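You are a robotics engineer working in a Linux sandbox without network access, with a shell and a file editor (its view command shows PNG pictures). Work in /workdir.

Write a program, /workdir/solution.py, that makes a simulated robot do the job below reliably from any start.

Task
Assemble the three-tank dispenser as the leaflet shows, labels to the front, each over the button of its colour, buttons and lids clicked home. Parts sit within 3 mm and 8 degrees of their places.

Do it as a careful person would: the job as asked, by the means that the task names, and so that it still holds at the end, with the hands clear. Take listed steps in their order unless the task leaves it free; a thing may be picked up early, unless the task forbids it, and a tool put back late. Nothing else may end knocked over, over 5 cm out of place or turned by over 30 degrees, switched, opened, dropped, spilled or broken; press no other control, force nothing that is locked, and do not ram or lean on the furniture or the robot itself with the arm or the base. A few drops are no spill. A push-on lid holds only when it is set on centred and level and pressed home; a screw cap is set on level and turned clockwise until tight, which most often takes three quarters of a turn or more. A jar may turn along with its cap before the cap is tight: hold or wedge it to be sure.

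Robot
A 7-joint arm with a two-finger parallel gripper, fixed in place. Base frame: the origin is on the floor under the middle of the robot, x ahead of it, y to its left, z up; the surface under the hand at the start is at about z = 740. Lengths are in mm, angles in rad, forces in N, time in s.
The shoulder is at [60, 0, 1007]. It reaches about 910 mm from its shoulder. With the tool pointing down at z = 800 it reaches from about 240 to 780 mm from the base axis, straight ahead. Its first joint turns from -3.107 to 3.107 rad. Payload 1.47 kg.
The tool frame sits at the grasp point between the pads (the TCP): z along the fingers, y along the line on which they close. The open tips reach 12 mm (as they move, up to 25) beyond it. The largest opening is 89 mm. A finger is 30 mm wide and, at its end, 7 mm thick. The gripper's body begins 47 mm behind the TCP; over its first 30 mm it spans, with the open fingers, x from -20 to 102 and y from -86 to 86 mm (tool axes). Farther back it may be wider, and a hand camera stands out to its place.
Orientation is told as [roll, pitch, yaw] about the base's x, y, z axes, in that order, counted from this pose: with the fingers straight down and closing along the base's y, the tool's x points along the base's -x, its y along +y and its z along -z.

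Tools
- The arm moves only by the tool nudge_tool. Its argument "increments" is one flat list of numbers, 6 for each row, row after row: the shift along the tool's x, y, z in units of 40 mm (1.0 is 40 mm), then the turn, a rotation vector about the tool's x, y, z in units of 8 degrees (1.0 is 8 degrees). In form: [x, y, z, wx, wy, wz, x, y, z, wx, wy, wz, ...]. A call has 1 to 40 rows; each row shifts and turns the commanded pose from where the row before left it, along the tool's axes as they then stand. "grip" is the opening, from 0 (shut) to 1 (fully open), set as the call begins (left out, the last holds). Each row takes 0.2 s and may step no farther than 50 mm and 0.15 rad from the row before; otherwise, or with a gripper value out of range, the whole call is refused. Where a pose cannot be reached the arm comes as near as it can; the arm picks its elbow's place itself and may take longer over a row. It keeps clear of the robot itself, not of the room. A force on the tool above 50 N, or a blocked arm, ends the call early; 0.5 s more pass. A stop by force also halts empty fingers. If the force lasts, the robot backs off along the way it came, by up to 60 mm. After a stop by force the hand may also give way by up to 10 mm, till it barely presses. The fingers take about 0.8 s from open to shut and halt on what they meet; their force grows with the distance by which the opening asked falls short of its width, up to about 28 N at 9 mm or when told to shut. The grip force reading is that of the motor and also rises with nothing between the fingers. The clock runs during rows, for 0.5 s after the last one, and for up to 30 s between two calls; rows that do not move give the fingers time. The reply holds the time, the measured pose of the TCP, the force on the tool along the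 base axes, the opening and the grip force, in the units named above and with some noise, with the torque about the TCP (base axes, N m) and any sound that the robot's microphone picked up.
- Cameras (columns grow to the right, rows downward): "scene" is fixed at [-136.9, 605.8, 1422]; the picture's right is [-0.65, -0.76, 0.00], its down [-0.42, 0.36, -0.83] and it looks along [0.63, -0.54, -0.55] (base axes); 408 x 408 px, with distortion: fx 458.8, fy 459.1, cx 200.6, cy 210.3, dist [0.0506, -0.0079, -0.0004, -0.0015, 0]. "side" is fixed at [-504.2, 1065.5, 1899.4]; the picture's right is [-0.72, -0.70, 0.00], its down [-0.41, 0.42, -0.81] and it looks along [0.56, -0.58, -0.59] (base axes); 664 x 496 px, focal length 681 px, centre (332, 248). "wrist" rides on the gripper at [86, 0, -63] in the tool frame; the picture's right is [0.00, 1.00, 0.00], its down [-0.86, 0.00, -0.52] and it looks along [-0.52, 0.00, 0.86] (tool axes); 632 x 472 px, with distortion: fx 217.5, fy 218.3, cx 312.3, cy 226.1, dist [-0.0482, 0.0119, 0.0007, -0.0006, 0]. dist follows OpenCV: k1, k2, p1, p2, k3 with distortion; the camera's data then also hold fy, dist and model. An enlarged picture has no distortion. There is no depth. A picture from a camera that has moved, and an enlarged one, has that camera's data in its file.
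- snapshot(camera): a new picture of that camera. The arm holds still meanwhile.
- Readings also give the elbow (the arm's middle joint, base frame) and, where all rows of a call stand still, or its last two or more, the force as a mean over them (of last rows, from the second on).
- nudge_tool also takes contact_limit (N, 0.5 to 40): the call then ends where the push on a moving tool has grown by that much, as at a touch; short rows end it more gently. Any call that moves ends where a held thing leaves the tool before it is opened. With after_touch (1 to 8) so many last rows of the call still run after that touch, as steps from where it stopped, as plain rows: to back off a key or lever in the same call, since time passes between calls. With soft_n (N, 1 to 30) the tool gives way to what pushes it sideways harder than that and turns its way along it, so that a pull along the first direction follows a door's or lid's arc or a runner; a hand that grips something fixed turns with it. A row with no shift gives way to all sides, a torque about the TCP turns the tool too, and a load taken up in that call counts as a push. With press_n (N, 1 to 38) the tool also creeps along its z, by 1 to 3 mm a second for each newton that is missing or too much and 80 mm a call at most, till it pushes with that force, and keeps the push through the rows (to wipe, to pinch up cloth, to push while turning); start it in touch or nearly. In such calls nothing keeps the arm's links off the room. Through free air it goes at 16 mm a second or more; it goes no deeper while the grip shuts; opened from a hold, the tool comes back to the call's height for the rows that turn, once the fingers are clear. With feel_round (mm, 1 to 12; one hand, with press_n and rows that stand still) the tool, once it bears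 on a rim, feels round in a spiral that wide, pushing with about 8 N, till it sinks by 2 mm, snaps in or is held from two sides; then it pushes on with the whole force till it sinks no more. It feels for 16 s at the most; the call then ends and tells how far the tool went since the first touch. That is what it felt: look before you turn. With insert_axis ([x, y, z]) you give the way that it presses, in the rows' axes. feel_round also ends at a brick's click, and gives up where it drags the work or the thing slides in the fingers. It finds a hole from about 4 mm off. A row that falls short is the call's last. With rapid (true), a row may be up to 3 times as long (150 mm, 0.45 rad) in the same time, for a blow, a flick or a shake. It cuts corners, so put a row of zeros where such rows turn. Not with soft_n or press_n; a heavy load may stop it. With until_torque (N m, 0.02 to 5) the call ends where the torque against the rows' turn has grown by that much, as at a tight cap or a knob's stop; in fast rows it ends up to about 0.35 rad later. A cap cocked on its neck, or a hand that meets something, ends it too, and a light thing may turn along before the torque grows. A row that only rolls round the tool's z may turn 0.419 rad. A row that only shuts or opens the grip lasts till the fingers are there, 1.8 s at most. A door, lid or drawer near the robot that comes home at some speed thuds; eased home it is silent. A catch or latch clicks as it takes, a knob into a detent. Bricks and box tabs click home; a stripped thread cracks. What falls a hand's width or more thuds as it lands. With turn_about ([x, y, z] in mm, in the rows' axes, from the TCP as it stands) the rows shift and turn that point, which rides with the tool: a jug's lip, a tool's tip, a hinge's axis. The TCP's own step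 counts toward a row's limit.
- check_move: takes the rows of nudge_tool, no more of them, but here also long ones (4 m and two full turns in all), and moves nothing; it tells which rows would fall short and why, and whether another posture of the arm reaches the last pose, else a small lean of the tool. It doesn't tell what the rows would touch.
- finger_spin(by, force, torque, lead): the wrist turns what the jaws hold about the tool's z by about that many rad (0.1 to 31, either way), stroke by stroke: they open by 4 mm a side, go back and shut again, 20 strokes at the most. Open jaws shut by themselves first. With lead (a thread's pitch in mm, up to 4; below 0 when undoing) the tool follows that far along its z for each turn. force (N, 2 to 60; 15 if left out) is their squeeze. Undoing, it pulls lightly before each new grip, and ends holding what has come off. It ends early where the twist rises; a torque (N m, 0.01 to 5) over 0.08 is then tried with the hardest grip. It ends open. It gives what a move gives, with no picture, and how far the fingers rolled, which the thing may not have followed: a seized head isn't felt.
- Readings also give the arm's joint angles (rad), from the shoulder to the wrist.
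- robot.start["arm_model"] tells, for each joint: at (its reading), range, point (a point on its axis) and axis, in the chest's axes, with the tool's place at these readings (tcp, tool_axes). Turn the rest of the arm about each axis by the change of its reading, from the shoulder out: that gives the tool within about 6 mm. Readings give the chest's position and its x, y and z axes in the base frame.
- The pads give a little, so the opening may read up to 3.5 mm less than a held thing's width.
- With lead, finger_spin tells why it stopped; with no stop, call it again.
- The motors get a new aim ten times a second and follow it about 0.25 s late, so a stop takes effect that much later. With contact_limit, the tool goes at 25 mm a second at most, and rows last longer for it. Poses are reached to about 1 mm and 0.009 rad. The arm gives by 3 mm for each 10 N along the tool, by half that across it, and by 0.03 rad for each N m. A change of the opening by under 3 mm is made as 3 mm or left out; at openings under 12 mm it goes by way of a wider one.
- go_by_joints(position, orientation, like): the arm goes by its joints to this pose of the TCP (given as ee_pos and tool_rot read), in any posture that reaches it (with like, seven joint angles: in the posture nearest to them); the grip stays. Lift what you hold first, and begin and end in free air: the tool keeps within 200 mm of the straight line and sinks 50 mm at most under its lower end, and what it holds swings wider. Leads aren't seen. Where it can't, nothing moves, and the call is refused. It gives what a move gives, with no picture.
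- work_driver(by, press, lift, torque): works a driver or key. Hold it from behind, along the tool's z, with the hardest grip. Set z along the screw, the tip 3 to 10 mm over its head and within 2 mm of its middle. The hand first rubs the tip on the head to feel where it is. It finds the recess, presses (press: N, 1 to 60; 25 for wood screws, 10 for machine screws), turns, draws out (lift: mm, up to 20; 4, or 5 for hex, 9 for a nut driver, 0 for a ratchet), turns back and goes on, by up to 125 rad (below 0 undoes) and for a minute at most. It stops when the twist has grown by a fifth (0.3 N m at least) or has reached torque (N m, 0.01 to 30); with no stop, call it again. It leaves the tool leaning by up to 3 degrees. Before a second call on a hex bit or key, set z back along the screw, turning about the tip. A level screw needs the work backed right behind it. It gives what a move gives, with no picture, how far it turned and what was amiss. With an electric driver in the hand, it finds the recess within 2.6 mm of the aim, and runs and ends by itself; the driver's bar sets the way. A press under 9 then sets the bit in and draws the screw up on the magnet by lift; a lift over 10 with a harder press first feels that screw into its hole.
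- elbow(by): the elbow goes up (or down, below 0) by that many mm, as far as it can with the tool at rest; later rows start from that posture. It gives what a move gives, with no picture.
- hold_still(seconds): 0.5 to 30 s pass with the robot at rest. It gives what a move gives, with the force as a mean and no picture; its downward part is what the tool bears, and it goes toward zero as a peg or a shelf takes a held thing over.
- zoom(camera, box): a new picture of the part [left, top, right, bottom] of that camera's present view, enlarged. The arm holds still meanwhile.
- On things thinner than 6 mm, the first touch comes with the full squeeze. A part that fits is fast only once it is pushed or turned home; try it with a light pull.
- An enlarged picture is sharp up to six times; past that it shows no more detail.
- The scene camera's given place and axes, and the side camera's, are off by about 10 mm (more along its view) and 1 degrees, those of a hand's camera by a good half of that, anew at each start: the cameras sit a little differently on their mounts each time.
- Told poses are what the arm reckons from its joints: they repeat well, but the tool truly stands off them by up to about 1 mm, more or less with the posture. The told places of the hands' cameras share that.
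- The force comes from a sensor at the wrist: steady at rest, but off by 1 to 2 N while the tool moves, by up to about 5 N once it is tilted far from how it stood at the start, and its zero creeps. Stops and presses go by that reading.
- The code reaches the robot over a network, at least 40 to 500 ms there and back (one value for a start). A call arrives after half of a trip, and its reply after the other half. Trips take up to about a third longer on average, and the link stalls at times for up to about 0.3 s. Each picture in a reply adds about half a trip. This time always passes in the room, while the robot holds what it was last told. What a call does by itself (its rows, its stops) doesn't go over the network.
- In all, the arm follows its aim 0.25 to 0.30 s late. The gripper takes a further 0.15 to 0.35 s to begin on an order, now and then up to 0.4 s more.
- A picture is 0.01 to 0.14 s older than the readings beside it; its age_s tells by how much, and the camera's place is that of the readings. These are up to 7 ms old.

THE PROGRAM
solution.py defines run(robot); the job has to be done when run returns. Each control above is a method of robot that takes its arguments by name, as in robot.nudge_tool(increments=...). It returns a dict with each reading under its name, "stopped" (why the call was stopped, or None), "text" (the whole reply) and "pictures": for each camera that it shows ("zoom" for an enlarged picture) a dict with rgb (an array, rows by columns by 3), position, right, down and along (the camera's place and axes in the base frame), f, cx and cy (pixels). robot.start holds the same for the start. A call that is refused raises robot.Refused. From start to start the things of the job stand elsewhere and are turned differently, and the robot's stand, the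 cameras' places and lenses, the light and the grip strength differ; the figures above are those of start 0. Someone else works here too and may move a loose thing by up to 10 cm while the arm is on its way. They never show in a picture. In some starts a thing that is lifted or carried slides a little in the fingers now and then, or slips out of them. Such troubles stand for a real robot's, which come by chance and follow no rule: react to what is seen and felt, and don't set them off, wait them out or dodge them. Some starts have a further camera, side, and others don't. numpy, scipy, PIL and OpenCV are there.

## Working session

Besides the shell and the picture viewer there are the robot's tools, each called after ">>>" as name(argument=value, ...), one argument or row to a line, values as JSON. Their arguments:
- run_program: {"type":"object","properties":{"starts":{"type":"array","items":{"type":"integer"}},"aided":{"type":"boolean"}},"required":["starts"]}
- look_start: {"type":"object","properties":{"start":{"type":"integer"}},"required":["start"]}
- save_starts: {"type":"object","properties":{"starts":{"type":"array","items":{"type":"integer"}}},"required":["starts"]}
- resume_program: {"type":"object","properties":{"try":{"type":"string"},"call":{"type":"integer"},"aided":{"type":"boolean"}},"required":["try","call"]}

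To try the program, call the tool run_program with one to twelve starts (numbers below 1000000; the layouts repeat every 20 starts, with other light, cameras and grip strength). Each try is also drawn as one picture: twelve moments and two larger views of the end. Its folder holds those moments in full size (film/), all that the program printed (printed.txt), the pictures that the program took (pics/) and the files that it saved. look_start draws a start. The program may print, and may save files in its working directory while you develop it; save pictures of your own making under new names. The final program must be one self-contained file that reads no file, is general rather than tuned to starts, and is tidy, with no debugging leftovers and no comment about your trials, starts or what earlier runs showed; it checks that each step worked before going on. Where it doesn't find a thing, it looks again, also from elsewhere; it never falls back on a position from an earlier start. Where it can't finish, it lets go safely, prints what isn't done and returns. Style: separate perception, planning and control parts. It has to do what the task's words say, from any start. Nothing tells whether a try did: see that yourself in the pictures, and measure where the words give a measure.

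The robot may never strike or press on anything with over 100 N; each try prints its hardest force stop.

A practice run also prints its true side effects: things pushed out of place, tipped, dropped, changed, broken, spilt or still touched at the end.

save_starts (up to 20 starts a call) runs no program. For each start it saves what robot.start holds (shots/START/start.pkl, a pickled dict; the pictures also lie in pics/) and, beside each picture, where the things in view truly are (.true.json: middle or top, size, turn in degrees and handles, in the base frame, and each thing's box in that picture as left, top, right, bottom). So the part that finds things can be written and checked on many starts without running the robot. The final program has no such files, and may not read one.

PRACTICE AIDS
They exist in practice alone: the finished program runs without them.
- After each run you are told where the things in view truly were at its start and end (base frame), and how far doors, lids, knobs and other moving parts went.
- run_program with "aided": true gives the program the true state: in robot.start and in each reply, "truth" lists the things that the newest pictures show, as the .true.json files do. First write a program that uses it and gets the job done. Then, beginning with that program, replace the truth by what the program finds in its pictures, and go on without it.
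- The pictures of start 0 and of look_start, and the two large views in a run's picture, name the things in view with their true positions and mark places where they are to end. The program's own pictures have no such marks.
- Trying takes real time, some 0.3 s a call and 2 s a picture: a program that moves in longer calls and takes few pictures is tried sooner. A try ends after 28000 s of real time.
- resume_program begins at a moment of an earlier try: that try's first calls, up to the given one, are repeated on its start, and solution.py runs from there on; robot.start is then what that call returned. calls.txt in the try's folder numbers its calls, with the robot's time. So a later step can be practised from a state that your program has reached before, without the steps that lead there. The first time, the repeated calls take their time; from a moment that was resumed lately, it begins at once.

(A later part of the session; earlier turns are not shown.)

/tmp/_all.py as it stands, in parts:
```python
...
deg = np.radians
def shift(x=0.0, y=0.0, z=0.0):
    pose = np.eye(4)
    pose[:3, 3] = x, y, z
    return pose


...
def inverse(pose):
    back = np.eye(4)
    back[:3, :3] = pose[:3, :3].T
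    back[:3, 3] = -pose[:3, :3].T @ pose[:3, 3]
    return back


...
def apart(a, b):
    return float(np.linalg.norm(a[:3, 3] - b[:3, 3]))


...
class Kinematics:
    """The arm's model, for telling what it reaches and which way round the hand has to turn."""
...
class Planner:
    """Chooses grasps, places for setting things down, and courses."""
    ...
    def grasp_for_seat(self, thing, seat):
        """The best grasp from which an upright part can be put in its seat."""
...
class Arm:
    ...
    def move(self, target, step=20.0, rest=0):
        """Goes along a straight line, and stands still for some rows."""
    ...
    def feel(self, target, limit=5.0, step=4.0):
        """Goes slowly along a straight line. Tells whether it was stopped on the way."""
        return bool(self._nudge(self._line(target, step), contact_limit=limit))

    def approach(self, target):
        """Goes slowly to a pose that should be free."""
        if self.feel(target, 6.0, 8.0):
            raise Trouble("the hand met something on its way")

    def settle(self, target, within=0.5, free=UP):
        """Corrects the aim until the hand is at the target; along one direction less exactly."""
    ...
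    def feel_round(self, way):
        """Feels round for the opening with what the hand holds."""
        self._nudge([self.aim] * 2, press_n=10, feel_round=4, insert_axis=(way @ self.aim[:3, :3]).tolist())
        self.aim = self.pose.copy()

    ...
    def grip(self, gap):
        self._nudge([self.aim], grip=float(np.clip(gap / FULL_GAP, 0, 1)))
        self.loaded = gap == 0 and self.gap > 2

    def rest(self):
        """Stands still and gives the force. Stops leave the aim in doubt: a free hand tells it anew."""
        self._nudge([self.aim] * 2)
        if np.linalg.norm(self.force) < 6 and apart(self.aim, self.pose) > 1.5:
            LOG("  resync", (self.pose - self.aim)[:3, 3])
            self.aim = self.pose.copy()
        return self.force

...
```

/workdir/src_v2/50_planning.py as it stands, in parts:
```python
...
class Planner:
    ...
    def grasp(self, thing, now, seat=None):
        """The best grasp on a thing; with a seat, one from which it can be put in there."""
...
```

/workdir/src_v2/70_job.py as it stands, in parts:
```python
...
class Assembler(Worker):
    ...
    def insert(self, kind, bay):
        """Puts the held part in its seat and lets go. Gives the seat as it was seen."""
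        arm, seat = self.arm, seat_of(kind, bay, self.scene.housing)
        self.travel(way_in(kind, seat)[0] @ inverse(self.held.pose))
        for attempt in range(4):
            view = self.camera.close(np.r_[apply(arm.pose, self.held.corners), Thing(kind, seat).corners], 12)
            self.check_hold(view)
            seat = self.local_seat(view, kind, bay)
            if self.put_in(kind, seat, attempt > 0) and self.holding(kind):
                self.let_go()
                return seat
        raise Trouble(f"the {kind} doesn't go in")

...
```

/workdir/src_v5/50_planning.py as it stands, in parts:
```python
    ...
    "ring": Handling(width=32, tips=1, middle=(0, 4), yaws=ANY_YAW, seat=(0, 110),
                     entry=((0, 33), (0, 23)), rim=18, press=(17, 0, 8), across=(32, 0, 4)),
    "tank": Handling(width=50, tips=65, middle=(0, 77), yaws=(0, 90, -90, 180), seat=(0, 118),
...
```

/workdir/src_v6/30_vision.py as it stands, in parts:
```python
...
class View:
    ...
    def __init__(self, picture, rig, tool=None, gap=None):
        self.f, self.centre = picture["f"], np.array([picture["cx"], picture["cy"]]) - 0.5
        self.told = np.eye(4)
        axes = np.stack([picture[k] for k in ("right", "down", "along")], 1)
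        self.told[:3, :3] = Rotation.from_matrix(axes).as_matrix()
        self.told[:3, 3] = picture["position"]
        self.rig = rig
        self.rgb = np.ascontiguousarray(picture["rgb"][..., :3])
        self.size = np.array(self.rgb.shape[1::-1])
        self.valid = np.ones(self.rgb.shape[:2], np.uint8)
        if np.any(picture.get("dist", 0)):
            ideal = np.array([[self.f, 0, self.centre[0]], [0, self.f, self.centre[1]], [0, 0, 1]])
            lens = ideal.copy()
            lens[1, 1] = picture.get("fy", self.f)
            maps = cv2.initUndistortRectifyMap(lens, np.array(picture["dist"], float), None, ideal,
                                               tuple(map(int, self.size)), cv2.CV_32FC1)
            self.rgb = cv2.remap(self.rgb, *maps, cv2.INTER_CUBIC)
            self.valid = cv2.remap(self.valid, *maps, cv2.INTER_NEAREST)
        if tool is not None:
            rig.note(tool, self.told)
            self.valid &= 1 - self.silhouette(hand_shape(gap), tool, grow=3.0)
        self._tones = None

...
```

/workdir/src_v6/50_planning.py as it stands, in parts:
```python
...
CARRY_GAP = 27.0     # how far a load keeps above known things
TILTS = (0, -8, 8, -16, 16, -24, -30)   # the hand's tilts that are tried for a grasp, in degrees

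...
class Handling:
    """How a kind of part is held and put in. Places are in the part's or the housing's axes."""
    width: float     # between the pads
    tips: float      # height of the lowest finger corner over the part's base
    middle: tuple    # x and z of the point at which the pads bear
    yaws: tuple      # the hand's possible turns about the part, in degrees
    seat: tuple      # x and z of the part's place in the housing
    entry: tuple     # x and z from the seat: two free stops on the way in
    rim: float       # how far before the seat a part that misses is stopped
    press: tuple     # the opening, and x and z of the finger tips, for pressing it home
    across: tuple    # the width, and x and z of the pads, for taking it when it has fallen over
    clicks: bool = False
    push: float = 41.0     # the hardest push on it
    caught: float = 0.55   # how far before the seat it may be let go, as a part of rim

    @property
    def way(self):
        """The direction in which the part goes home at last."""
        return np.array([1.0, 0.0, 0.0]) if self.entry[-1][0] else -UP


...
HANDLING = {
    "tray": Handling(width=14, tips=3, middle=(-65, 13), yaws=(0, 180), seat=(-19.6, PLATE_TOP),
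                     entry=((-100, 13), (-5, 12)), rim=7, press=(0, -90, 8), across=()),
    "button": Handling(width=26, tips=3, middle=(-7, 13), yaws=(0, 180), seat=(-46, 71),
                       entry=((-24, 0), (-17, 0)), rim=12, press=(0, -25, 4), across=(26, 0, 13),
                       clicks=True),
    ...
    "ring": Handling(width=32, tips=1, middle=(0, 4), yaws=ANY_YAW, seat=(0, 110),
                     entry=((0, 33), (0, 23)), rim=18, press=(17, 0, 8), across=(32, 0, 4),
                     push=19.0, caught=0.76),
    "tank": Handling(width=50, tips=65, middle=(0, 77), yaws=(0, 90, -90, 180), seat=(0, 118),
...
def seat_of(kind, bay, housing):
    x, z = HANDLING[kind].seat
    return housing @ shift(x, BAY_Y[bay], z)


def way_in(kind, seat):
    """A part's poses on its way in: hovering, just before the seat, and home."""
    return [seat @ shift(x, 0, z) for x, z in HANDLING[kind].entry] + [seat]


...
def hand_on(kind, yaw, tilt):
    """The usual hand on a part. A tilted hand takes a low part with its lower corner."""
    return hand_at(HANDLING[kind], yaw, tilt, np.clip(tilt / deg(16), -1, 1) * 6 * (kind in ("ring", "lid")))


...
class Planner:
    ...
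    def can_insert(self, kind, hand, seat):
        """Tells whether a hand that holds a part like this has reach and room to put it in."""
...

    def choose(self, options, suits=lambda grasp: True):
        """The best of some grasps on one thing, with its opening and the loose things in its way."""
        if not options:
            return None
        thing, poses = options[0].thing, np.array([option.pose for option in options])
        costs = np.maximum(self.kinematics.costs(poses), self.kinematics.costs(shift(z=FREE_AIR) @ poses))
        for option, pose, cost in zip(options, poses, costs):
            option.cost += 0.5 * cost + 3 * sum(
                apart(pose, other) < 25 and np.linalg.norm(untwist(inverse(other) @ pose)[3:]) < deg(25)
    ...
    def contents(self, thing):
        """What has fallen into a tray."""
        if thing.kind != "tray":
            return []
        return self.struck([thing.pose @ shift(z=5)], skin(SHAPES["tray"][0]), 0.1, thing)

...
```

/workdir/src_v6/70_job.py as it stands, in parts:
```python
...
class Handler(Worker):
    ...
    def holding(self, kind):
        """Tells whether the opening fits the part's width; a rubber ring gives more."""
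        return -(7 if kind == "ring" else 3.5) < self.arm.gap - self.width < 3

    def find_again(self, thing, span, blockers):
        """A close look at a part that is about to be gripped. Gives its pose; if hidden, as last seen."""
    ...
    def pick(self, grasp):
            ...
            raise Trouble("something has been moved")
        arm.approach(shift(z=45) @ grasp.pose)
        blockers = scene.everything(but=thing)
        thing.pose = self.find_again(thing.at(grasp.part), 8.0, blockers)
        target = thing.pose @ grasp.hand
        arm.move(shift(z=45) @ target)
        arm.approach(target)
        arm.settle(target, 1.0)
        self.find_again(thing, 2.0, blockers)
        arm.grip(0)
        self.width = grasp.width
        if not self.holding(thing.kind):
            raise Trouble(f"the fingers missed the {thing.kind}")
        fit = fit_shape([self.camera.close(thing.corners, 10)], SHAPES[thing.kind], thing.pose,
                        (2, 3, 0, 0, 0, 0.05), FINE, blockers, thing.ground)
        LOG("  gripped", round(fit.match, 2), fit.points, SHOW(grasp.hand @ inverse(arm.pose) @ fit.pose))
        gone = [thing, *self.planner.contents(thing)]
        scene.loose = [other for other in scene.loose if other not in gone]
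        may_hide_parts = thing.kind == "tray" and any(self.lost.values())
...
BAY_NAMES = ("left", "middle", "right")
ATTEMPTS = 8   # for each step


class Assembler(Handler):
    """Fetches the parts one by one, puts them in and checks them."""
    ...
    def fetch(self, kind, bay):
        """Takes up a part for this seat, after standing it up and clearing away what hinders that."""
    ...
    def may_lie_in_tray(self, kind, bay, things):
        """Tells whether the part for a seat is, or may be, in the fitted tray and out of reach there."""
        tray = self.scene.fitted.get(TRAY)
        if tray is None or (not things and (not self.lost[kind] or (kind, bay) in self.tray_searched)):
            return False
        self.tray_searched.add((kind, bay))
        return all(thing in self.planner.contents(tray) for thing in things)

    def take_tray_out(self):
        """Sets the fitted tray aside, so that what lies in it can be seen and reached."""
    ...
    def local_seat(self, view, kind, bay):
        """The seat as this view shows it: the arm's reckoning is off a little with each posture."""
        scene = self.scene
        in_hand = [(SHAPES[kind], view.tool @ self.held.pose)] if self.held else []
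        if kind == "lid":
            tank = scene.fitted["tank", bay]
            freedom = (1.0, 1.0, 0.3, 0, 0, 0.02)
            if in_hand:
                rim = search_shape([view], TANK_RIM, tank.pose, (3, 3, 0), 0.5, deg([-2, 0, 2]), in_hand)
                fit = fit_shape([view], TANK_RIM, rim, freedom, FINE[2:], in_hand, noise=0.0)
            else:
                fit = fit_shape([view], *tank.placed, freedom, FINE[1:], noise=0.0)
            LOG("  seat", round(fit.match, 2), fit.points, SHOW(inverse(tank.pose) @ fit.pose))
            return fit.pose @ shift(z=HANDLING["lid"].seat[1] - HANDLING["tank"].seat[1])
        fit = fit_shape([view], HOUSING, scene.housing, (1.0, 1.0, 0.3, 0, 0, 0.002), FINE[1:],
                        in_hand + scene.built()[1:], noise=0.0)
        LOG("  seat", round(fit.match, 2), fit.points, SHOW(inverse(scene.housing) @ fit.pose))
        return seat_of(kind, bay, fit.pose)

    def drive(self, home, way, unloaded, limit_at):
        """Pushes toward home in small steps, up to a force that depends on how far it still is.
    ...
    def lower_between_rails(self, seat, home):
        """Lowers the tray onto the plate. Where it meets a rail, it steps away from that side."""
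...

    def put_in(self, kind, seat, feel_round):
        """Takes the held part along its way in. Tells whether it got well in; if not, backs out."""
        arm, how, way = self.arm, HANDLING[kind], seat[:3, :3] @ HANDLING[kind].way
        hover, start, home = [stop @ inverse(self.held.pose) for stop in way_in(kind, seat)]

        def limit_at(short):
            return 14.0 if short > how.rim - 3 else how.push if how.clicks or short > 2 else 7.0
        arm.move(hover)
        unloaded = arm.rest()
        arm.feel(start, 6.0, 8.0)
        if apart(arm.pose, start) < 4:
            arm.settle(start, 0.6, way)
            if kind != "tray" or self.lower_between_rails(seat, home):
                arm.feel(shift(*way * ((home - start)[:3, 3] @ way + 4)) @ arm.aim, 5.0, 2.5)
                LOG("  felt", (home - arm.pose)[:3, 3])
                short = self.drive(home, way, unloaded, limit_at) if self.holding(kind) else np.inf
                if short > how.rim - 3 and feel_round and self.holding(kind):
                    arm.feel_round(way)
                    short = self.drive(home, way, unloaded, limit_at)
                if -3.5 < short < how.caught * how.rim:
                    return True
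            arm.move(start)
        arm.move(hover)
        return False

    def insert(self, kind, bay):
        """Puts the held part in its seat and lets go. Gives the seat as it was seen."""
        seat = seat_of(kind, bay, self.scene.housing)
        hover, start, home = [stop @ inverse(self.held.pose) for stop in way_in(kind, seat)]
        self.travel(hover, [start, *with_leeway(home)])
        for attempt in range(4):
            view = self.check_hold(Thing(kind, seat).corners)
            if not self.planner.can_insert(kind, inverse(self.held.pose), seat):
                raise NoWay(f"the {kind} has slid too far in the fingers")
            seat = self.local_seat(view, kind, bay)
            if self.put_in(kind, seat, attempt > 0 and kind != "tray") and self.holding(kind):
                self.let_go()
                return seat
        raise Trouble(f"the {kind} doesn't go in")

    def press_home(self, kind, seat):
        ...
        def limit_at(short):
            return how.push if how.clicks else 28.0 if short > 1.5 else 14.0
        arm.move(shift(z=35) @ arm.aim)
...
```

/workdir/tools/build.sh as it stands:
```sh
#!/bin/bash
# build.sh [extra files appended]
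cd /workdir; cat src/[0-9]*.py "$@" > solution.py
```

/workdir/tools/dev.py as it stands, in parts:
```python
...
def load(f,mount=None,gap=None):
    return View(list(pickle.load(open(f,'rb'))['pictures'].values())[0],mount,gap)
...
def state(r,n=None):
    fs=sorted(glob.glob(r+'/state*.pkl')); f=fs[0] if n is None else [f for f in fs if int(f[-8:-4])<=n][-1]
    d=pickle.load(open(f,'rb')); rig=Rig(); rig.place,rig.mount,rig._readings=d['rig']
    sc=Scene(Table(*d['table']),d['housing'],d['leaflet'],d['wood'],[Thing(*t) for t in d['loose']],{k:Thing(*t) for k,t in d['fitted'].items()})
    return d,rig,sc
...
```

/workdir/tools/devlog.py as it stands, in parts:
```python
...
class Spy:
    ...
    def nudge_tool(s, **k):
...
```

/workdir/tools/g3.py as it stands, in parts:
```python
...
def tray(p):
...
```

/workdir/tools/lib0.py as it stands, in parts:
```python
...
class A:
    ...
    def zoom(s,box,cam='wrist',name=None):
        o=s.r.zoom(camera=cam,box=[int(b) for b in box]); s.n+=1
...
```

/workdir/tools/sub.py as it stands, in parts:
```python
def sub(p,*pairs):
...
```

>>> resume_program(
  try="032_start42",
  call=402,
  aided=true,
)

```text
start 42: the program ran to its end; ended at 661 s after 13 calls; force stops 0; side effects: triple seal0 is still touched; picture: runs/034_start42/film.png
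truly, at the start (base frame, mm): drip tray middle [307.0, 252.0, 752.0], turned -59.0 degrees; valve middle [315.0, -27.0, 770.0], turned 100.0 degrees; seal ring middle [577.0, -86.0, 744.0], turned 58.0 degrees; green label tank middle [584.0, 242.0, 785.0], turned -65.0 degrees; valve middle [570.0, -169.0, 770.0], turned -135.0 degrees; seal ring middle [588.0, 92.0, 744.0], turned -34.0 degrees; yellow label tank middle [500.0, 160.0, 785.0], turned -101.0 degrees; valve middle [442.0, -432.0, 770.0], turned 145.0 degrees; seal ring middle [562.0, 28.0, 744.0], turned 58.0 degrees; pink label tank middle [519.0, 337.0, 785.0], turned 105.0 degrees; green push button middle [252.0, -317.0, 753.0], turned -89.0 degrees; tank lid middle [345.0, -246.0, 752.0], turned -162.0 degrees; yellow push button middle [242.0, -372.0, 753.0], turned -103.0 degrees; tank lid middle [431.0, -336.0, 752.0], turned -80.0 degrees; pink push button middle [311.0, -310.0, 753.0], turned -94.0 degrees; tank lid middle [337.0, -374.0, 752.0], turned -76.0 degrees
truly, at the end (base frame, mm): drip tray middle [416.0, -56.0, 757.0], turned -90.0 degrees; valve middle [450.0, 25.0, 838.0], turned 159.0 degrees; seal ring middle [449.0, -56.0, 855.0], turned -2.0 degrees; green label tank middle [584.0, 242.0, 785.0], turned -65.0 degrees; valve middle [449.0, -135.0, 838.0], turned -30.0 degrees; seal ring middle [588.0, 92.0, 744.0], turned -34.0 degrees; yellow label tank middle [500.0, 160.0, 785.0], turned -101.0 degrees; valve middle [449.0, -56.0, 838.0], turned 160.0 degrees; seal ring middle [450.0, 25.0, 854.0], turned -55.0 degrees; pink label tank middle [519.0, 337.0, 785.0], turned 105.0 degrees; green push button middle [410.0, 25.0, 824.0], turned -90.0 degrees; tank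 lid middle [345.0, -246.0, 752.0], turned -162.0 degrees; yellow push button middle [410.0, -55.0, 824.0], turned -90.0 degrees; tank lid middle [431.0, -336.0, 752.0], turned -80.0 degrees; pink push button middle [410.0, -135.0, 824.0], turned -90.0 degrees; tank lid middle [337.0, -374.0, 752.0], turned -76.0 degrees
start [448.5, -55.6, 901.8] [ 0.4 -7.9  0.4] [-0.2, -0.2, 0.1] 28.8  [('valve', [450.0, 25.0, 838.0], 0), ('seal ', [449.0, -56.0, 878.0], 0), ('valve', [449.0, -135.0, 838.0], 0), ('seal ', [588.0, 92.0, 744.0], 0), ('valve', [450.0, -55.0, 838.0], 0), ('seal ', [450.0, 25.0, 854.0], 0)]
feel [449.1, -55.5, 893.6] [ 0.4 -7.9  0.4] [-0.1, 0.3, 0.2] 31.3 stopped in row 6: the force on the tool  [('valve', [450.0, 25.0, 838.0], 0), ('seal ', [450.0, -55.0, 870.0], 0), ('valve', [449.0, -135.0, 838.0], 0), ('seal ', [588.0, 92.0, 744.0], 0), ('valve', [449.0, -55.0, 838.0], 0), ('seal ', [450.0, 25.0, 854.0], 0)]
push [448.4, -55.7, 890.5] [ 0.4 -7.9  0.4] [-0.3, 0.02, 0.22] 31.9  [('valve', [450.0, 25.0, 838.0], 0), ('seal ', [449.0, -56.0, 867.0], 0), ('valve', [449.0, -135.0, 838.0], 0), ('seal ', [588.0, 92.0, 744.0], 0), ('valve', [449.0, -56.0, 838.0], 0), ('seal ', [450.0, 25.0, 854.0], 0)]
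push [448.3, -55.8, 887.7] [ 0.4 -7.9  0.4] [-0.18, -0.08, 0.31] 31.9  [('valve', [450.0, 25.0, 838.0], 0), ('seal ', [449.0, -56.0, 864.0], 0), ('valve', [449.0, -135.0, 838.0], 0), ('seal ', [588.0, 92.0, 744.0], 0), ('valve', [449.0, -56.0, 838.0], 0), ('seal ', [450.0, 25.0, 854.0], 0)]
push [448.4, -56.0, 884.9] [ 0.4 -7.9  0.4] [-0.09, -0.01, 0.12] 31.9  [('valve', [450.0, 25.0, 838.0], 0), ('seal ', [449.0, -56.0, 861.0], 0), ('valve', [449.0, -135.0, 838.0], 0), ('seal ', [588.0, 92.0, 744.0], 0), ('valve', [449.0, -56.0, 838.0], 0), ('seal ', [450.0, 25.0, 854.0], 0)]
push [448.3, -56.1, 881.8] [ 0.4 -7.9  0.4] [0.01, 0.07, 0.18] 31.9  [('valve', [450.0, 25.0, 838.0], 0), ('seal ', [449.0, -56.0, 858.0], 0), ('valve', [449.0, -135.0, 838.0], 0), ('seal ', [588.0, 92.0, 744.0], 0), ('valve', [449.0, -56.0, 838.0], 0), ('seal ', [450.0, 25.0, 854.0], 0)]
push [448.7, -56.1, 878.8] [ 0.4 -7.9  0.4] [-0.06, -0.34, 0.12] 31.9  [('valve', [450.0, 25.0, 838.0], 0), ('seal ', [449.0, -56.0, 855.0], 0), ('valve', [449.0, -135.0, 838.0], 0), ('seal ', [588.0, 92.0, 744.0], 0), ('valve', [449.0, -56.0, 838.0], 0), ('seal ', [450.0, 25.0, 854.0], 0)]
```

```bash
cd /workdir; cat > solution.py <<'E'
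import numpy as np
def run(robot):
    def show(o, tag):
        z = robot.zoom(camera="wrist", box=[232, 188, 399, 313])
        print(tag, o["ee_pos"], o.get("mean force", o["force"]), o["finger_gap"], (o["stopped"] or "")[:40],
              [(t["centre"], t["tilt"]) for t in z["truth"] if t["name"] == "seal ring"])
    show(robot.start, "start")
    show(robot.nudge_tool(increments=[0] * 6, grip=41 / 88.8), "open")
    show(robot.nudge_tool(increments=[0] * 12), "rest")
    show(robot.nudge_tool(increments=[0, 0, -0.5, 0, 0, 0] * 2), "up")
E
```

```text
(no output)
```

>>> resume_program(
  try="032_start42",
  call=413,
  aided=true,
)

```text
start 42: the program ran to its end; ended at 670 s after 7 calls; force stops 0; side effects: none; picture: runs/035_start42/film.png
truly, at the start (base frame, mm): drip tray middle [307.0, 252.0, 752.0], turned -59.0 degrees; valve middle [315.0, -27.0, 770.0], turned 100.0 degrees; seal ring middle [577.0, -86.0, 744.0], turned 58.0 degrees; green label tank middle [584.0, 242.0, 785.0], turned -65.0 degrees; valve middle [570.0, -169.0, 770.0], turned -135.0 degrees; seal ring middle [588.0, 92.0, 744.0], turned -34.0 degrees; yellow label tank middle [500.0, 160.0, 785.0], turned -101.0 degrees; valve middle [442.0, -432.0, 770.0], turned 145.0 degrees; seal ring middle [562.0, 28.0, 744.0], turned 58.0 degrees; pink label tank middle [519.0, 337.0, 785.0], turned 105.0 degrees; green push button middle [252.0, -317.0, 753.0], turned -89.0 degrees; tank lid middle [345.0, -246.0, 752.0], turned -162.0 degrees; yellow push button middle [242.0, -372.0, 753.0], turned -103.0 degrees; tank lid middle [431.0, -336.0, 752.0], turned -80.0 degrees; pink push button middle [311.0, -310.0, 753.0], turned -94.0 degrees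; tank lid middle [337.0, -374.0, 752.0], turned -76.0 degrees
truly, at the end (base frame, mm): drip tray middle [416.0, -56.0, 757.0], turned -90.0 degrees; valve middle [450.0, 25.0, 838.0], turned 159.0 degrees; seal ring middle [457.0, -54.0, 865.0], turned -20.0 degrees; green label tank middle [584.0, 242.0, 785.0], turned -65.0 degrees; valve middle [449.0, -135.0, 838.0], turned -30.0 degrees; seal ring middle [588.0, 92.0, 744.0], turned -34.0 degrees; yellow label tank middle [500.0, 160.0, 785.0], turned -101.0 degrees; valve middle [449.0, -55.0, 838.0], turned -175.0 degrees; seal ring middle [450.0, 25.0, 854.0], turned -55.0 degrees; pink label tank middle [519.0, 337.0, 785.0], turned 105.0 degrees; green push button middle [410.0, 25.0, 824.0], turned -90.0 degrees; tank lid middle [345.0, -246.0, 752.0], turned -162.0 degrees; yellow push button middle [410.0, -55.0, 824.0], turned -90.0 degrees; tank lid middle [431.0, -336.0, 752.0], turned -80.0 degrees; pink push button middle [410.0, -135.0, 824.0], turned -90.0 degrees; tank lid middle [337.0, -374.0, 752.0], turned -76.0 degrees
start [449.1, -56.3, 878.0] [0.09, -0.5, 2.8] 27.5  [([458.0, -56.0, 872.0], 36), ([588.0, 92.0, 744.0], 0), ([450.0, 25.0, 854.0], 0)]
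open [448.3, -56.1, 877.2] [0.04, -0.16, 0.97] 41.2  [([457.0, -54.0, 865.0], 56), ([588.0, 92.0, 744.0], 0), ([450.0, 25.0, 854.0], 0)]
rest [448.5, -56.2, 877.3] [0.08, 0.06, 0.21] 41.2  [([457.0, -54.0, 865.0], 56), ([588.0, 92.0, 744.0], 0), ([450.0, 25.0, 854.0], 0)]
up [442.9, -56.9, 916.6] [-0.1, 0.2, 0.4] 41.2  [([457.0, -54.0, 865.0], 56), ([588.0, 92.0, 744.0], 0), ([450.0, 25.0, 854.0], 0)]
```

```bash
cd /workdir; cat > /tmp/e.py <<'E'
exec(open('/workdir/tools/sub.py').read())
sub('50_planning.py',
("TILTS = (0, -8, 8, -16, 16, -24, -30) ","TILTS = (0, 3, -8, 8, -16, 16, -24, -30) "),
("""    clicks: bool = False
    push: float = 41.0     # the hardest push on it
    caught: float = 0.55   # how far before the seat it may be let go, as a part of rim
""","""    clicks: bool = False
"""),
("""press=(17, 0, 8), across=(32, 0, 4),
                     push=19.0, caught=0.76),""","""press=(17, 0, 8), across=(32, 0, 4)),"""),
("""    def choose(self, options,""","""    def can_fit(self, kind, seat):
        \"\"\"Tells whether any usual hand could put a part in this seat.\"\"\"
        return any(self.can_insert(kind, hand_on(kind, 0, tilt), seat) for tilt in deg(TILTS))

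    def choose(self, options,"""))
sub('70_job.py',
("""        self.find_again(thing, 2.0, blockers)
        arm.grip(0)
""","""        closer = self.find_again(thing, 2.0, blockers)
        if apart(closer, thing.pose) > 3:
            thing.pose = closer
            arm.approach(closer @ grasp.hand)
        arm.grip(0)
"""),
("""ATTEMPTS = 8   # for each step
""","""ATTEMPTS = 8          # for each step
HARDEST_PUSH = 41.0
THREADED = 11.0       # how far over its seat a ring is let go
"""),
("""        self.tray_searched.add((kind, bay))
        return all(thing in self.planner.contents(tray) for thing in things)
""","""        self.tray_searched.add((kind, bay))
        return (all(thing in self.planner.contents(tray) for thing in things)
                and self.planner.can_fit("tray", tray.pose))
"""),
("""        \"\"\"Tells whether the part for a seat is, or may be, in the fitted tray and out of reach there.\"\"\"
""","""        \"\"\"Tells whether the part for a seat may be in the fitted tray, and the tray can come out for it.\"\"\"
"""),
('''    def put_in(self, kind, seat, feel_round):
        """Takes the held part along its way in. Tells whether it got well in; if not, backs out."""
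        arm, how, way = self.arm, HANDLING[kind], seat[:3, :3] @ HANDLING[kind].way
        hover, start, home = [stop @ inverse(self.held.pose) for stop in way_in(kind, seat)]

        def limit_at(short):
            return 14.0 if short > how.rim - 3 else how.push if how.clicks or short > 2 else 7.0
        arm.move(hover)
        unloaded = arm.rest()
        arm.feel(start, 6.0, 8.0)
        if apart(arm.pose, start) < 4:
            arm.settle(start, 0.6, way)
            if kind != "tray" or self.lower_between_rails(seat, home):
                arm.feel(shift(*way * ((home - start)[:3, 3] @ way + 4)) @ arm.aim, 5.0, 2.5)
                LOG("  felt", (home - arm.pose)[:3, 3])
                short = self.drive(home, way, unloaded, limit_at) if self.holding(kind) else np.inf
                if short > how.rim - 3 and feel_round and self.holding(kind):
                    arm.feel_round(way)
                    short = self.drive(home, way, unloaded, limit_at)
                if -3.5 < short < how.caught * how.rim:
                    return True
            arm.move(start)
        arm.move(hover)
        return False
''','''    def thread_ring(self, home, again):
        """Lowers the ring just onto its pin, from where it slides home by itself. Tells whether it is on.

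        Squeezed between the fingers and the pin for longer, it binds or springs off. The pin shows by
        spreading the fingers; a ring that was found in order after a first attempt needs no such sign.
        """
        arm, squeezed = self.arm, self.arm.gap
        arm.move(shift(z=THREADED - (arm.pose - home)[2, 3]) @ arm.aim, 2.5)
        LOG("  threaded", (arm.pose - home)[:3, 3], squeezed, arm.gap)
        return (arm.pose - home)[2, 3] < THREADED + 2.5 and (again or arm.gap > squeezed + 1)

    def push_in(self, kind, home, way, unloaded, feel_round):
        """Pushes the held part into its seat. Tells whether it got well in."""
        arm, how = self.arm, HANDLING[kind]

        def limit_at(short):
            return 14.0 if short > how.rim - 3 else HARDEST_PUSH if how.clicks or short > 2 else 7.0
        arm.feel(shift(*way * ((home - arm.pose)[:3, 3] @ way + 4)) @ arm.aim, 5.0, 2.5)
        LOG("  felt", (home - arm.pose)[:3, 3])
        short = self.drive(home, way, unloaded, limit_at) if self.holding(kind) else np.inf
        if short > how.rim - 3 and feel_round and self.holding(kind):
            arm.feel_round(way)
            short = self.drive(home, way, unloaded, limit_at)
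        return -3.5 < short < 0.55 * how.rim

    def put_in(self, kind, seat, again):
        """Takes the held part along its way in. Tells whether it got well in; if not, backs out."""
        arm, way = self.arm, seat[:3, :3] @ HANDLING[kind].way
        hover, start, home = [stop @ inverse(self.held.pose) for stop in way_in(kind, seat)]
        arm.move(hover)
        unloaded = arm.rest()
        arm.feel(start, 6.0, 8.0)
        if apart(arm.pose, start) < 4:
            arm.settle(start, 0.6, way)
            if kind == "ring":
                went_in = self.thread_ring(home, again)
            elif kind == "tray":
                went_in = self.lower_between_rails(seat, home) and self.push_in(kind, home, way, unloaded, False)
            else:
                went_in = self.push_in(kind, home, way, unloaded, again)
            if went_in:
                return True
            arm.move(start)
        arm.move(hover)
        return False
'''),
("""self.put_in(kind, seat, attempt > 0 and kind != "tray")""","""self.put_in(kind, seat, attempt > 0)"""),
("""            return how.push if how.clicks else 28.0""","""            return HARDEST_PUSH if how.clicks else 28.0"""),
("""        scene = self.scene
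        self.fetch(kind, bay)
        part, clicks = self.held, self.arm.clicks
        seat = self.insert(kind, bay)
        scene.fitted[kind, bay] = part.at(seat_of(kind, bay, scene.housing))
        if HANDLING[kind].clicks and self.arm.clicks == clicks:
""","""        arm, scene = self.arm, self.scene
        self.fetch(kind, bay)
        part, clicks = self.held.at(seat_of(kind, bay, scene.housing)), arm.clicks
        try:
            seat = self.insert(kind, bay)
        except Trouble:
            if self.held and not self.holding(kind) and apart(arm.pose @ self.held.pose, part.pose) < 55:
                scene.fitted[kind, bay] = part   # it may have dropped into its seat; a look there will tell
            raise
        scene.fitted[kind, bay] = part
        if HANDLING[kind].clicks and arm.clicks == clicks:
"""))
E
python3 /tmp/e.py; grep -n "\.push\b\|caught" src/*.py; sed -n '/def lower_between_rails/,/return False/p' src/70_job.py
```

```text
src/70_job.py:270:            force = arm.push(way, np.clip((limit_at(short()) - force) / 2.2, 1.0, 3.0), unloaded)
    def lower_between_rails(self, seat, home):
        """Lowers the tray onto the plate. Where it meets a rail, it steps away from that side."""
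        arm, high, unloaded = self.arm, self.arm.aim, self.arm.moment
        for _ in range(6):
            arm.feel(shift(z=-16) @ high, 3.0, 2.5)
            LOG("  lowered", (arm.pose - home)[:3, 3])
            if (arm.pose - home)[2, 3] < 3:
                return True
            arm.move(shift(z=-1.5) @ arm.aim, rest=2)
            high = shift(*-np.sign((arm.moment - unloaded) @ seat[:3, 0]) * 0.8 * seat[:3, 1]) @ high
            arm.move(high)
        return False
```

```bash
cd /workdir; ls runs/032_start43/film; python3 - <<'E'
import cv2, json, numpy as np, glob
d='runs/032_start43/pics/'
names=[f[len(d):-4] for f in sorted(glob.glob(d+'*.png')) if 128<int(f[len(d):len(d)+3])<420]
print(len(names))
keep=[]
for n in names:
    j=json.load(open(d+n+'.json'))
    if j['position'][2]<1100 and 'zoom' in n: keep.append(n)
ims=[]
for n in keep[:42]:
    im=cv2.imread(d+n+'.png')
    s=min(260/im.shape[1],195/im.shape[0]); im=cv2.resize(im,None,fx=s,fy=s,interpolation=cv2.INTER_AREA)
    c=np.zeros((195,260,3),np.uint8); c[:im.shape[0],:im.shape[1]]=im; cv2.putText(c,n,(5,16),0,0.5,(0,0,255),1); ims.append(c)
while len(ims)%6: ims.append(ims[0]*0)
cv2.imwrite('/tmp/m.png',np.vstack([np.hstack(ims[i:i+6]) for i in range(0,len(ims),6)]))
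E
```

```text
00_0s.png
01_40s.png
02_100s.png
03_147s.png
04_208s.png
05_297s.png
06_393s.png
07_547s.png
08_752s.png
09_936s.png
10_1094s.png
11_1219s.png
67
```

View /tmp/m.png

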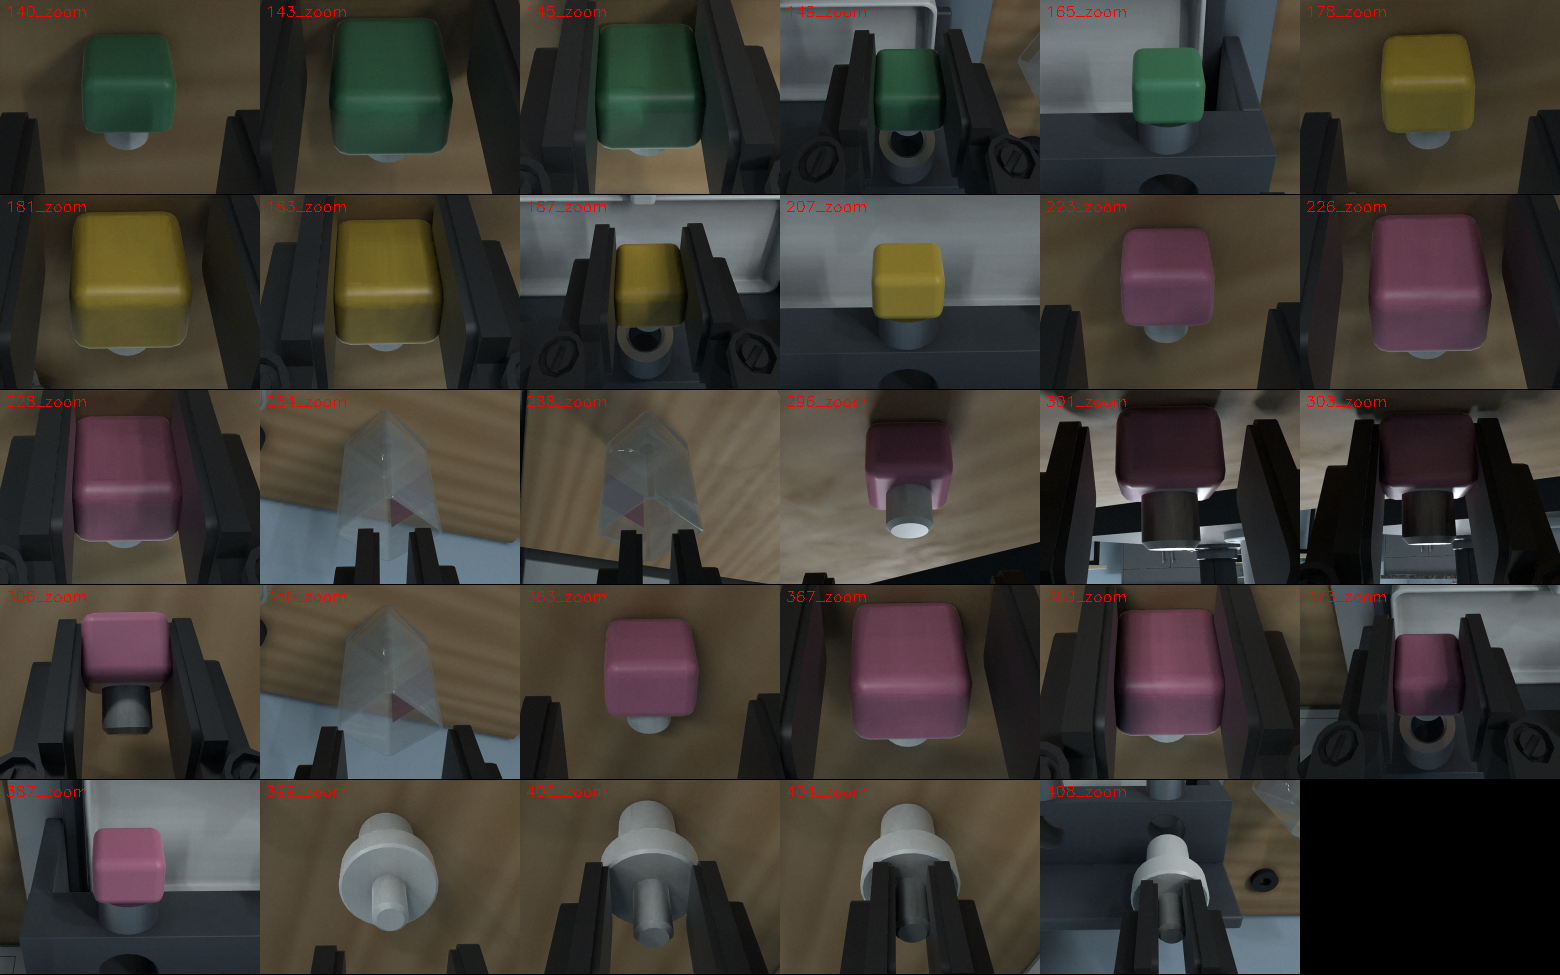

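```bash
cd /workdir; cat > /tmp/t.py <<'E'
exec(open('/workdir/tools/dev.py').read())
d,rig,sc=state('runs/033_start42',691)
K=Kinematics(d['start']); P=Planner(K,sc)
print(P.can_fit('tray',sc.fitted['tray',1].pose),[P.can_insert('tray',hand_on('tray',0,deg(t)),sc.fitted['tray',1].pose) for t in TILTS])
d,rig,sc=state('runs/033_start42',1046); P=Planner(K,sc)
g=P.grasp_for_seat([t for t in sc.loose if t.kind=='tray'][0],seat_of('tray',1,sc.housing)); print(g and (g.cost,g.in_way))
d,rig,sc=state('runs/033_start43',400); P=Planner(Kinematics(d['start']),sc); print(P.can_fit('tray',sc.fitted['tray',1].pose))
E
python3 /tmp/t.py; python3 tools/resume.py runs/033_start42 288 3; tools/build.sh tools/devlog.py /tmp/res.py
```

```text
False [np.False_, np.False_, np.False_, np.False_, np.False_, np.False_, np.False_, np.False_]
None
True
```

>>> resume_program(
  try="033_start42",
  call=288,
  aided=true,
)

```text
start 42: the program ran to its end; ended at 1124 s after 410 calls; force stops 0; side effects: none; picture: runs/036_start42/film.png
truly, at the start (base frame, mm): drip tray middle [307.0, 252.0, 752.0], turned -59.0 degrees; valve middle [315.0, -27.0, 770.0], turned 100.0 degrees; seal ring middle [577.0, -86.0, 744.0], turned 58.0 degrees; green label tank middle [584.0, 242.0, 785.0], turned -65.0 degrees; valve middle [570.0, -169.0, 770.0], turned -135.0 degrees; seal ring middle [588.0, 92.0, 744.0], turned -34.0 degrees; yellow label tank middle [500.0, 160.0, 785.0], turned -101.0 degrees; valve middle [442.0, -432.0, 770.0], turned 145.0 degrees; seal ring middle [562.0, 28.0, 744.0], turned 58.0 degrees; pink label tank middle [519.0, 337.0, 785.0], turned 105.0 degrees; green push button middle [252.0, -317.0, 753.0], turned -89.0 degrees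; tank lid middle [345.0, -246.0, 752.0], turned -162.0 degrees; yellow push button middle [242.0, -372.0, 753.0], turned -103.0 degrees; tank lid middle [431.0, -336.0, 752.0], turned -80.0 degrees; pink push button middle [311.0, -310.0, 753.0], turned -94.0 degrees; tank lid middle [337.0, -374.0, 752.0], turned -76.0 degrees
truly, at the end (base frame, mm): drip tray middle [416.0, -55.0, 757.0], turned -90.0 degrees; valve middle [450.0, 25.0, 838.0], turned -106.0 degrees; seal ring middle [449.0, -135.0, 854.0], turned 13.0 degrees; green label tank middle [584.0, 242.0, 785.0], turned -65.0 degrees; valve middle [449.0, -135.0, 838.0], turned -180.0 degrees; seal ring middle [449.0, -55.0, 854.0], turned -77.0 degrees; yellow label tank middle [500.0, 160.0, 785.0], turned -101.0 degrees; valve middle [449.0, -55.0, 838.0], turned 124.0 degrees; seal ring middle [451.0, 25.0, 854.0], turned -114.0 degrees; pink label tank middle [519.0, 337.0, 785.0], turned 105.0 degrees; green push button middle [410.0, 25.0, 824.0], turned -90.0 degrees; tank lid middle [345.0, -246.0, 752.0], turned -162.0 degrees; yellow push button middle [410.0, -55.0, 824.0], turned -90.0 degrees; tank lid middle [431.0, -336.0, 752.0], turned -80.0 degrees; pink push button middle [410.0, -135.0, 824.0], turned -90.0 degrees; tank lid middle [337.0, -374.0, 752.0], turned -76.0 degrees
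10 done
```

```bash
cd /workdir; grep -B1 -A5 "  threaded" runs/036_start42/log.txt | sed 's/ J \[[^]]*\]//' | cut -c1-230 | head -60;  grep "TROUBLE\|placed\|=====\|ledges" runs/036_start42/log.txt | cut -c1-170
```

```text
#66 nudge incre=[-0.8, -0.0, 12.4, 0.0, 0.0, 0.0, 5] -> 541.7 [448.1, 24.6, 888.6] [0.2, 3.9, -0.4] F [0.3, 0.0, 0.2] M [0.0, 0.02, 0.02] gap 31.3 28.0 
  threaded [-0.08  0.23 11.06] 28.8 31.3
#67 nudge incre=[0.0, 0.0, 0.0, 0.0, 0.0, 0.0, 1] grip=0.46 -> 543.0 [448.3, 24.6, 888.6] [-0.3, 3.7, -0.4] F [0.28, -0.04, -0.02] M [-0.02, 0.05, 0.02] gap 41.2 0.1 
#69 nudge incre=[27.2, 0.2, -62.5, 0.0, -11.8, -0.2, 5] -> 544.8 [424.3, 24.6, 951.2] [0.0, -7.9, 0.0] F [0.3, -0.1, 0.1] M [0.03, 0.05, 0.01] gap 41.2 0.0 
#70 zoom [258, 179, 370, 263] T seal ring [451.0, 25.0, 854.0] rel [-13.1, 0.4, 99.9] yaw -114.0 tilt 0 
  seat 0.81 374 [-0.06  0.02 -0.21 -0.    0.    0.03]
  placed ring (0.74, 1.0, -0.71, 0.02) 232 [ 0.23 -0.18  1.43 -0.01  0.14  0.07] True
--
#90 nudge incre=[1.6, -0.1, 11.7, 0.0, 0.0, 0.0, 5] -> 580.9 [450.6, -56.1, 893.6] [0.3, -7.8, -0.1] F [-2.2, 1.5, 7.6] M [0.08, 0.07, 0.03] gap 28.8 28.0 
  threaded [ 0.91 -0.11 15.27] 28.8 28.8
#91 nudge incre=[-1.6, 0.1, -11.7, -0.0, 0.0, -0.0, 1] -> 581.7 [449.1, -56.4, 901.3] [0.2, -7.6, -0.1] F [-0.2, -0.1, 0.5] M [0.01, -0.01, 0.02] gap 28.8 27.7 
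#92 nudge incre=[-1.3, 0.0, -9.9, 0.0, -0.0, -0.0, 1] -> 582.6 [450.2, -56.7, 911.9] [0.2, -7.6, -0.1] F [0.0, -0.4, 0.4] M [0.06, 0.02, 0.02] gap 28.8 28.1 
#93 zoom [232, 187, 399, 312] T seal ring [450.0, -57.0, 888.0] rel [3.4, -0.4, 23.7] yaw -2.0 tilt 0 
  hold 0.77 150 [ 0.32 -0.03 -0.22 -0.01 -0.28  0.  ] | slid 0.77 150 [ 0.25 -0.03 -0.17 -0.01 -0.24  0.  ] 
  seat 0.62 324 [ 0.23 -0.   -0.34  0.    0.   -0.03]
--
#98 nudge incre=[1.5, -0.1, 12.2, 0.0, 0.0, 0.0, 5] -> 588.4 [449.2, -56.1, 887.9] [0.4, -6.8, -0.2] F [-0.1, 0.0, -0.4] M [-0.03, -0.02, 0.02] gap 30.9 27.8 
  threaded [-0.34 -0.41  9.32] 28.8 30.9
#99 nudge incre=[0.0, 0.0, 0.0, 0.0, 0.0, 0.0, 1] grip=0.46 -> 589.6 [449.8, -55.8, 889.8] [0.3, -7.2, 0.0] F [0.02, -0.08, 0.33] M [0.02, 0.0, 0.02] gap 41.6 0.0 
#101 nudge incre=[16.9, -0.1, -65.8, 0.3, -0.9, 0.1, 5] -> 591.4 [424.7, -56.4, 952.6] [0.0, -8.2, 0.1] F [0.2, 0.1, 0.1] M [-0.01, 0.03, 0.01] gap 41.6 0.0 
#102 zoom [259, 177, 371, 261] T seal ring [446.0, -56.0, 866.0] rel [-8.7, 0.4, 88.8] yaw 55.0 tilt 53 
  seat 0.71 305 [-0.29  0.24 -0.34 -0.    0.    0.02]
  placed ring (0.36, 1.0, -0.48, 0.02) 174 [-0.22 -0.74 -2.5   0.59 -0.64  0.28] False
--
#331 nudge incre=[-0.1, -0.1, 13.0, 0.0, 0.0, 0.0, 6] -> 1002.6 [448.2, -55.4, 887.2] [0.4, 0.5, 0.3] F [0.4, -0.3, 0.2] M [0.02, 0.04, 0.02] gap 30.9 28.0 
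  threaded [-0.99  0.22 10.33] 27.9 30.9
#332 nudge incre=[0.0, 0.0, 0.0, 0.0, 0.0, 0.0, 1] grip=0.46 -> 1003.9 [448.3, -55.4, 887.4] [0.4, 0.4, 0.2] F [0.08, -0.19, 0.12] M [0.04, 0.02, 0.02] gap 40.7 0.0 
#334 nudge incre=[24.4, 0.4, -65.9, 0.3, -8.4, 0.3, 5] -> 1006.4 [424.9, -55.5, 952.3] [0.1, -8.1, 0.2] F [-0.2, -0.1, 0.2] M [0.0, -0.01, 0.01] gap 40.7 0.1 
#335 zoom [258, 178, 370, 261] T seal ring [449.0, -55.0, 854.0] rel [-9.9, 0.2, 100.7] yaw -77.0 tilt 0 
  seat 0.76 304 [-0.4   0.25 -0.23 -0.    0.    0.07]
  placed ring (0.7, 1.0, -0.62, 0.02) 231 [-0.71  0.2   0.51  0.1  -0.45 -0.04] True
--
#405 nudge incre=[-0.1, -0.0, 12.4, 0.0, 0.0, 0.0, 5] -> 1120.4 [448.7, -135.4, 887.3] [0.3, 0.2, -0.2] F [-0.4, 0.1, -0.1] M [-0.03, -0.05, 0.02] gap 30.4 28.1 
  threaded [-0.09  0.3  10.33] 27.9 30.4
#406 nudge incre=[0.0, 0.0, 0.0, 0.0, 0.0, 0.0, 1] grip=0.46 -> 1121.6 [448.7, -135.4, 887.3] [0.3, 0.2, -0.2] F [-0.43, 0.08, 0.0] M [-0.03, -0.04, 0.02] gap 40.7 0.1 
#408 nudge incre=[22.7, 0.2, -64.4, 0.2, -8.3, -0.3, 5] -> 1123.4 [425.4, -135.1, 951.4] [-0.1, -8.0, 0.2] F [0.2, 0.1, -0.2] M [-0.02, 0.04, 0.0] gap 40.7 0.0 
#409 zoom [258, 178, 370, 262] T seal ring [449.0, -135.0, 854.0] rel [-9.8, 0.2, 99.7] yaw 13.0 tilt 0 
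  seat 0.79 373 [-0.71  0.12 -0.08 -0.    0.    0.08]
  placed ring (0.59, 1.0, -0.54, 0.02) 216 [-0.33 -0.25 -0.81 -0.4   2.13 -0.02] True
===== ring 0
  placed ring (0.74, 1.0, -0.71, 0.02) 232 [ 0.23 -0.18  1.43 -0.01  0.14  0.07] True
===== ring 1
  placed ring (0.36, 1.0, -0.48, 0.02) 174 [-0.22 -0.74 -2.5   0.59 -0.64  0.28] False
  placed ring (0.4, 1.0, -0.41, 0.02) 160 [-0.21  0.46 -4.56 -1.79  0.57  0.06] False
  placed ring (0.33, 1.0, -0.53, 0.02) 163 [-0.44 -0.79 -3.42  2.18  0.81 -0.09] False
TROUBLE ring 1 the ring is not in its place 
===== ring 1
  on ledges [('ring', 90, [440.0, -58.0, 868.0], 0.69)]
TROUBLE ring 1 the ring is no longer where it was 
===== ring 1
  on ledges []
  on ledges [('ring', 90, [440.0, -58.0, 868.0], 0.67)]
  placed ring (0.7, 1.0, -0.62, 0.02) 231 [-0.71  0.2   0.51  0.1  -0.45 -0.04] True
===== ring 2
TROUBLE ring 2 something has been moved 
===== ring 2
  placed ring (0.59, 1.0, -0.54, 0.02) 216 [-0.33 -0.25 -0.81 -0.4   2.13 -0.02] True
```

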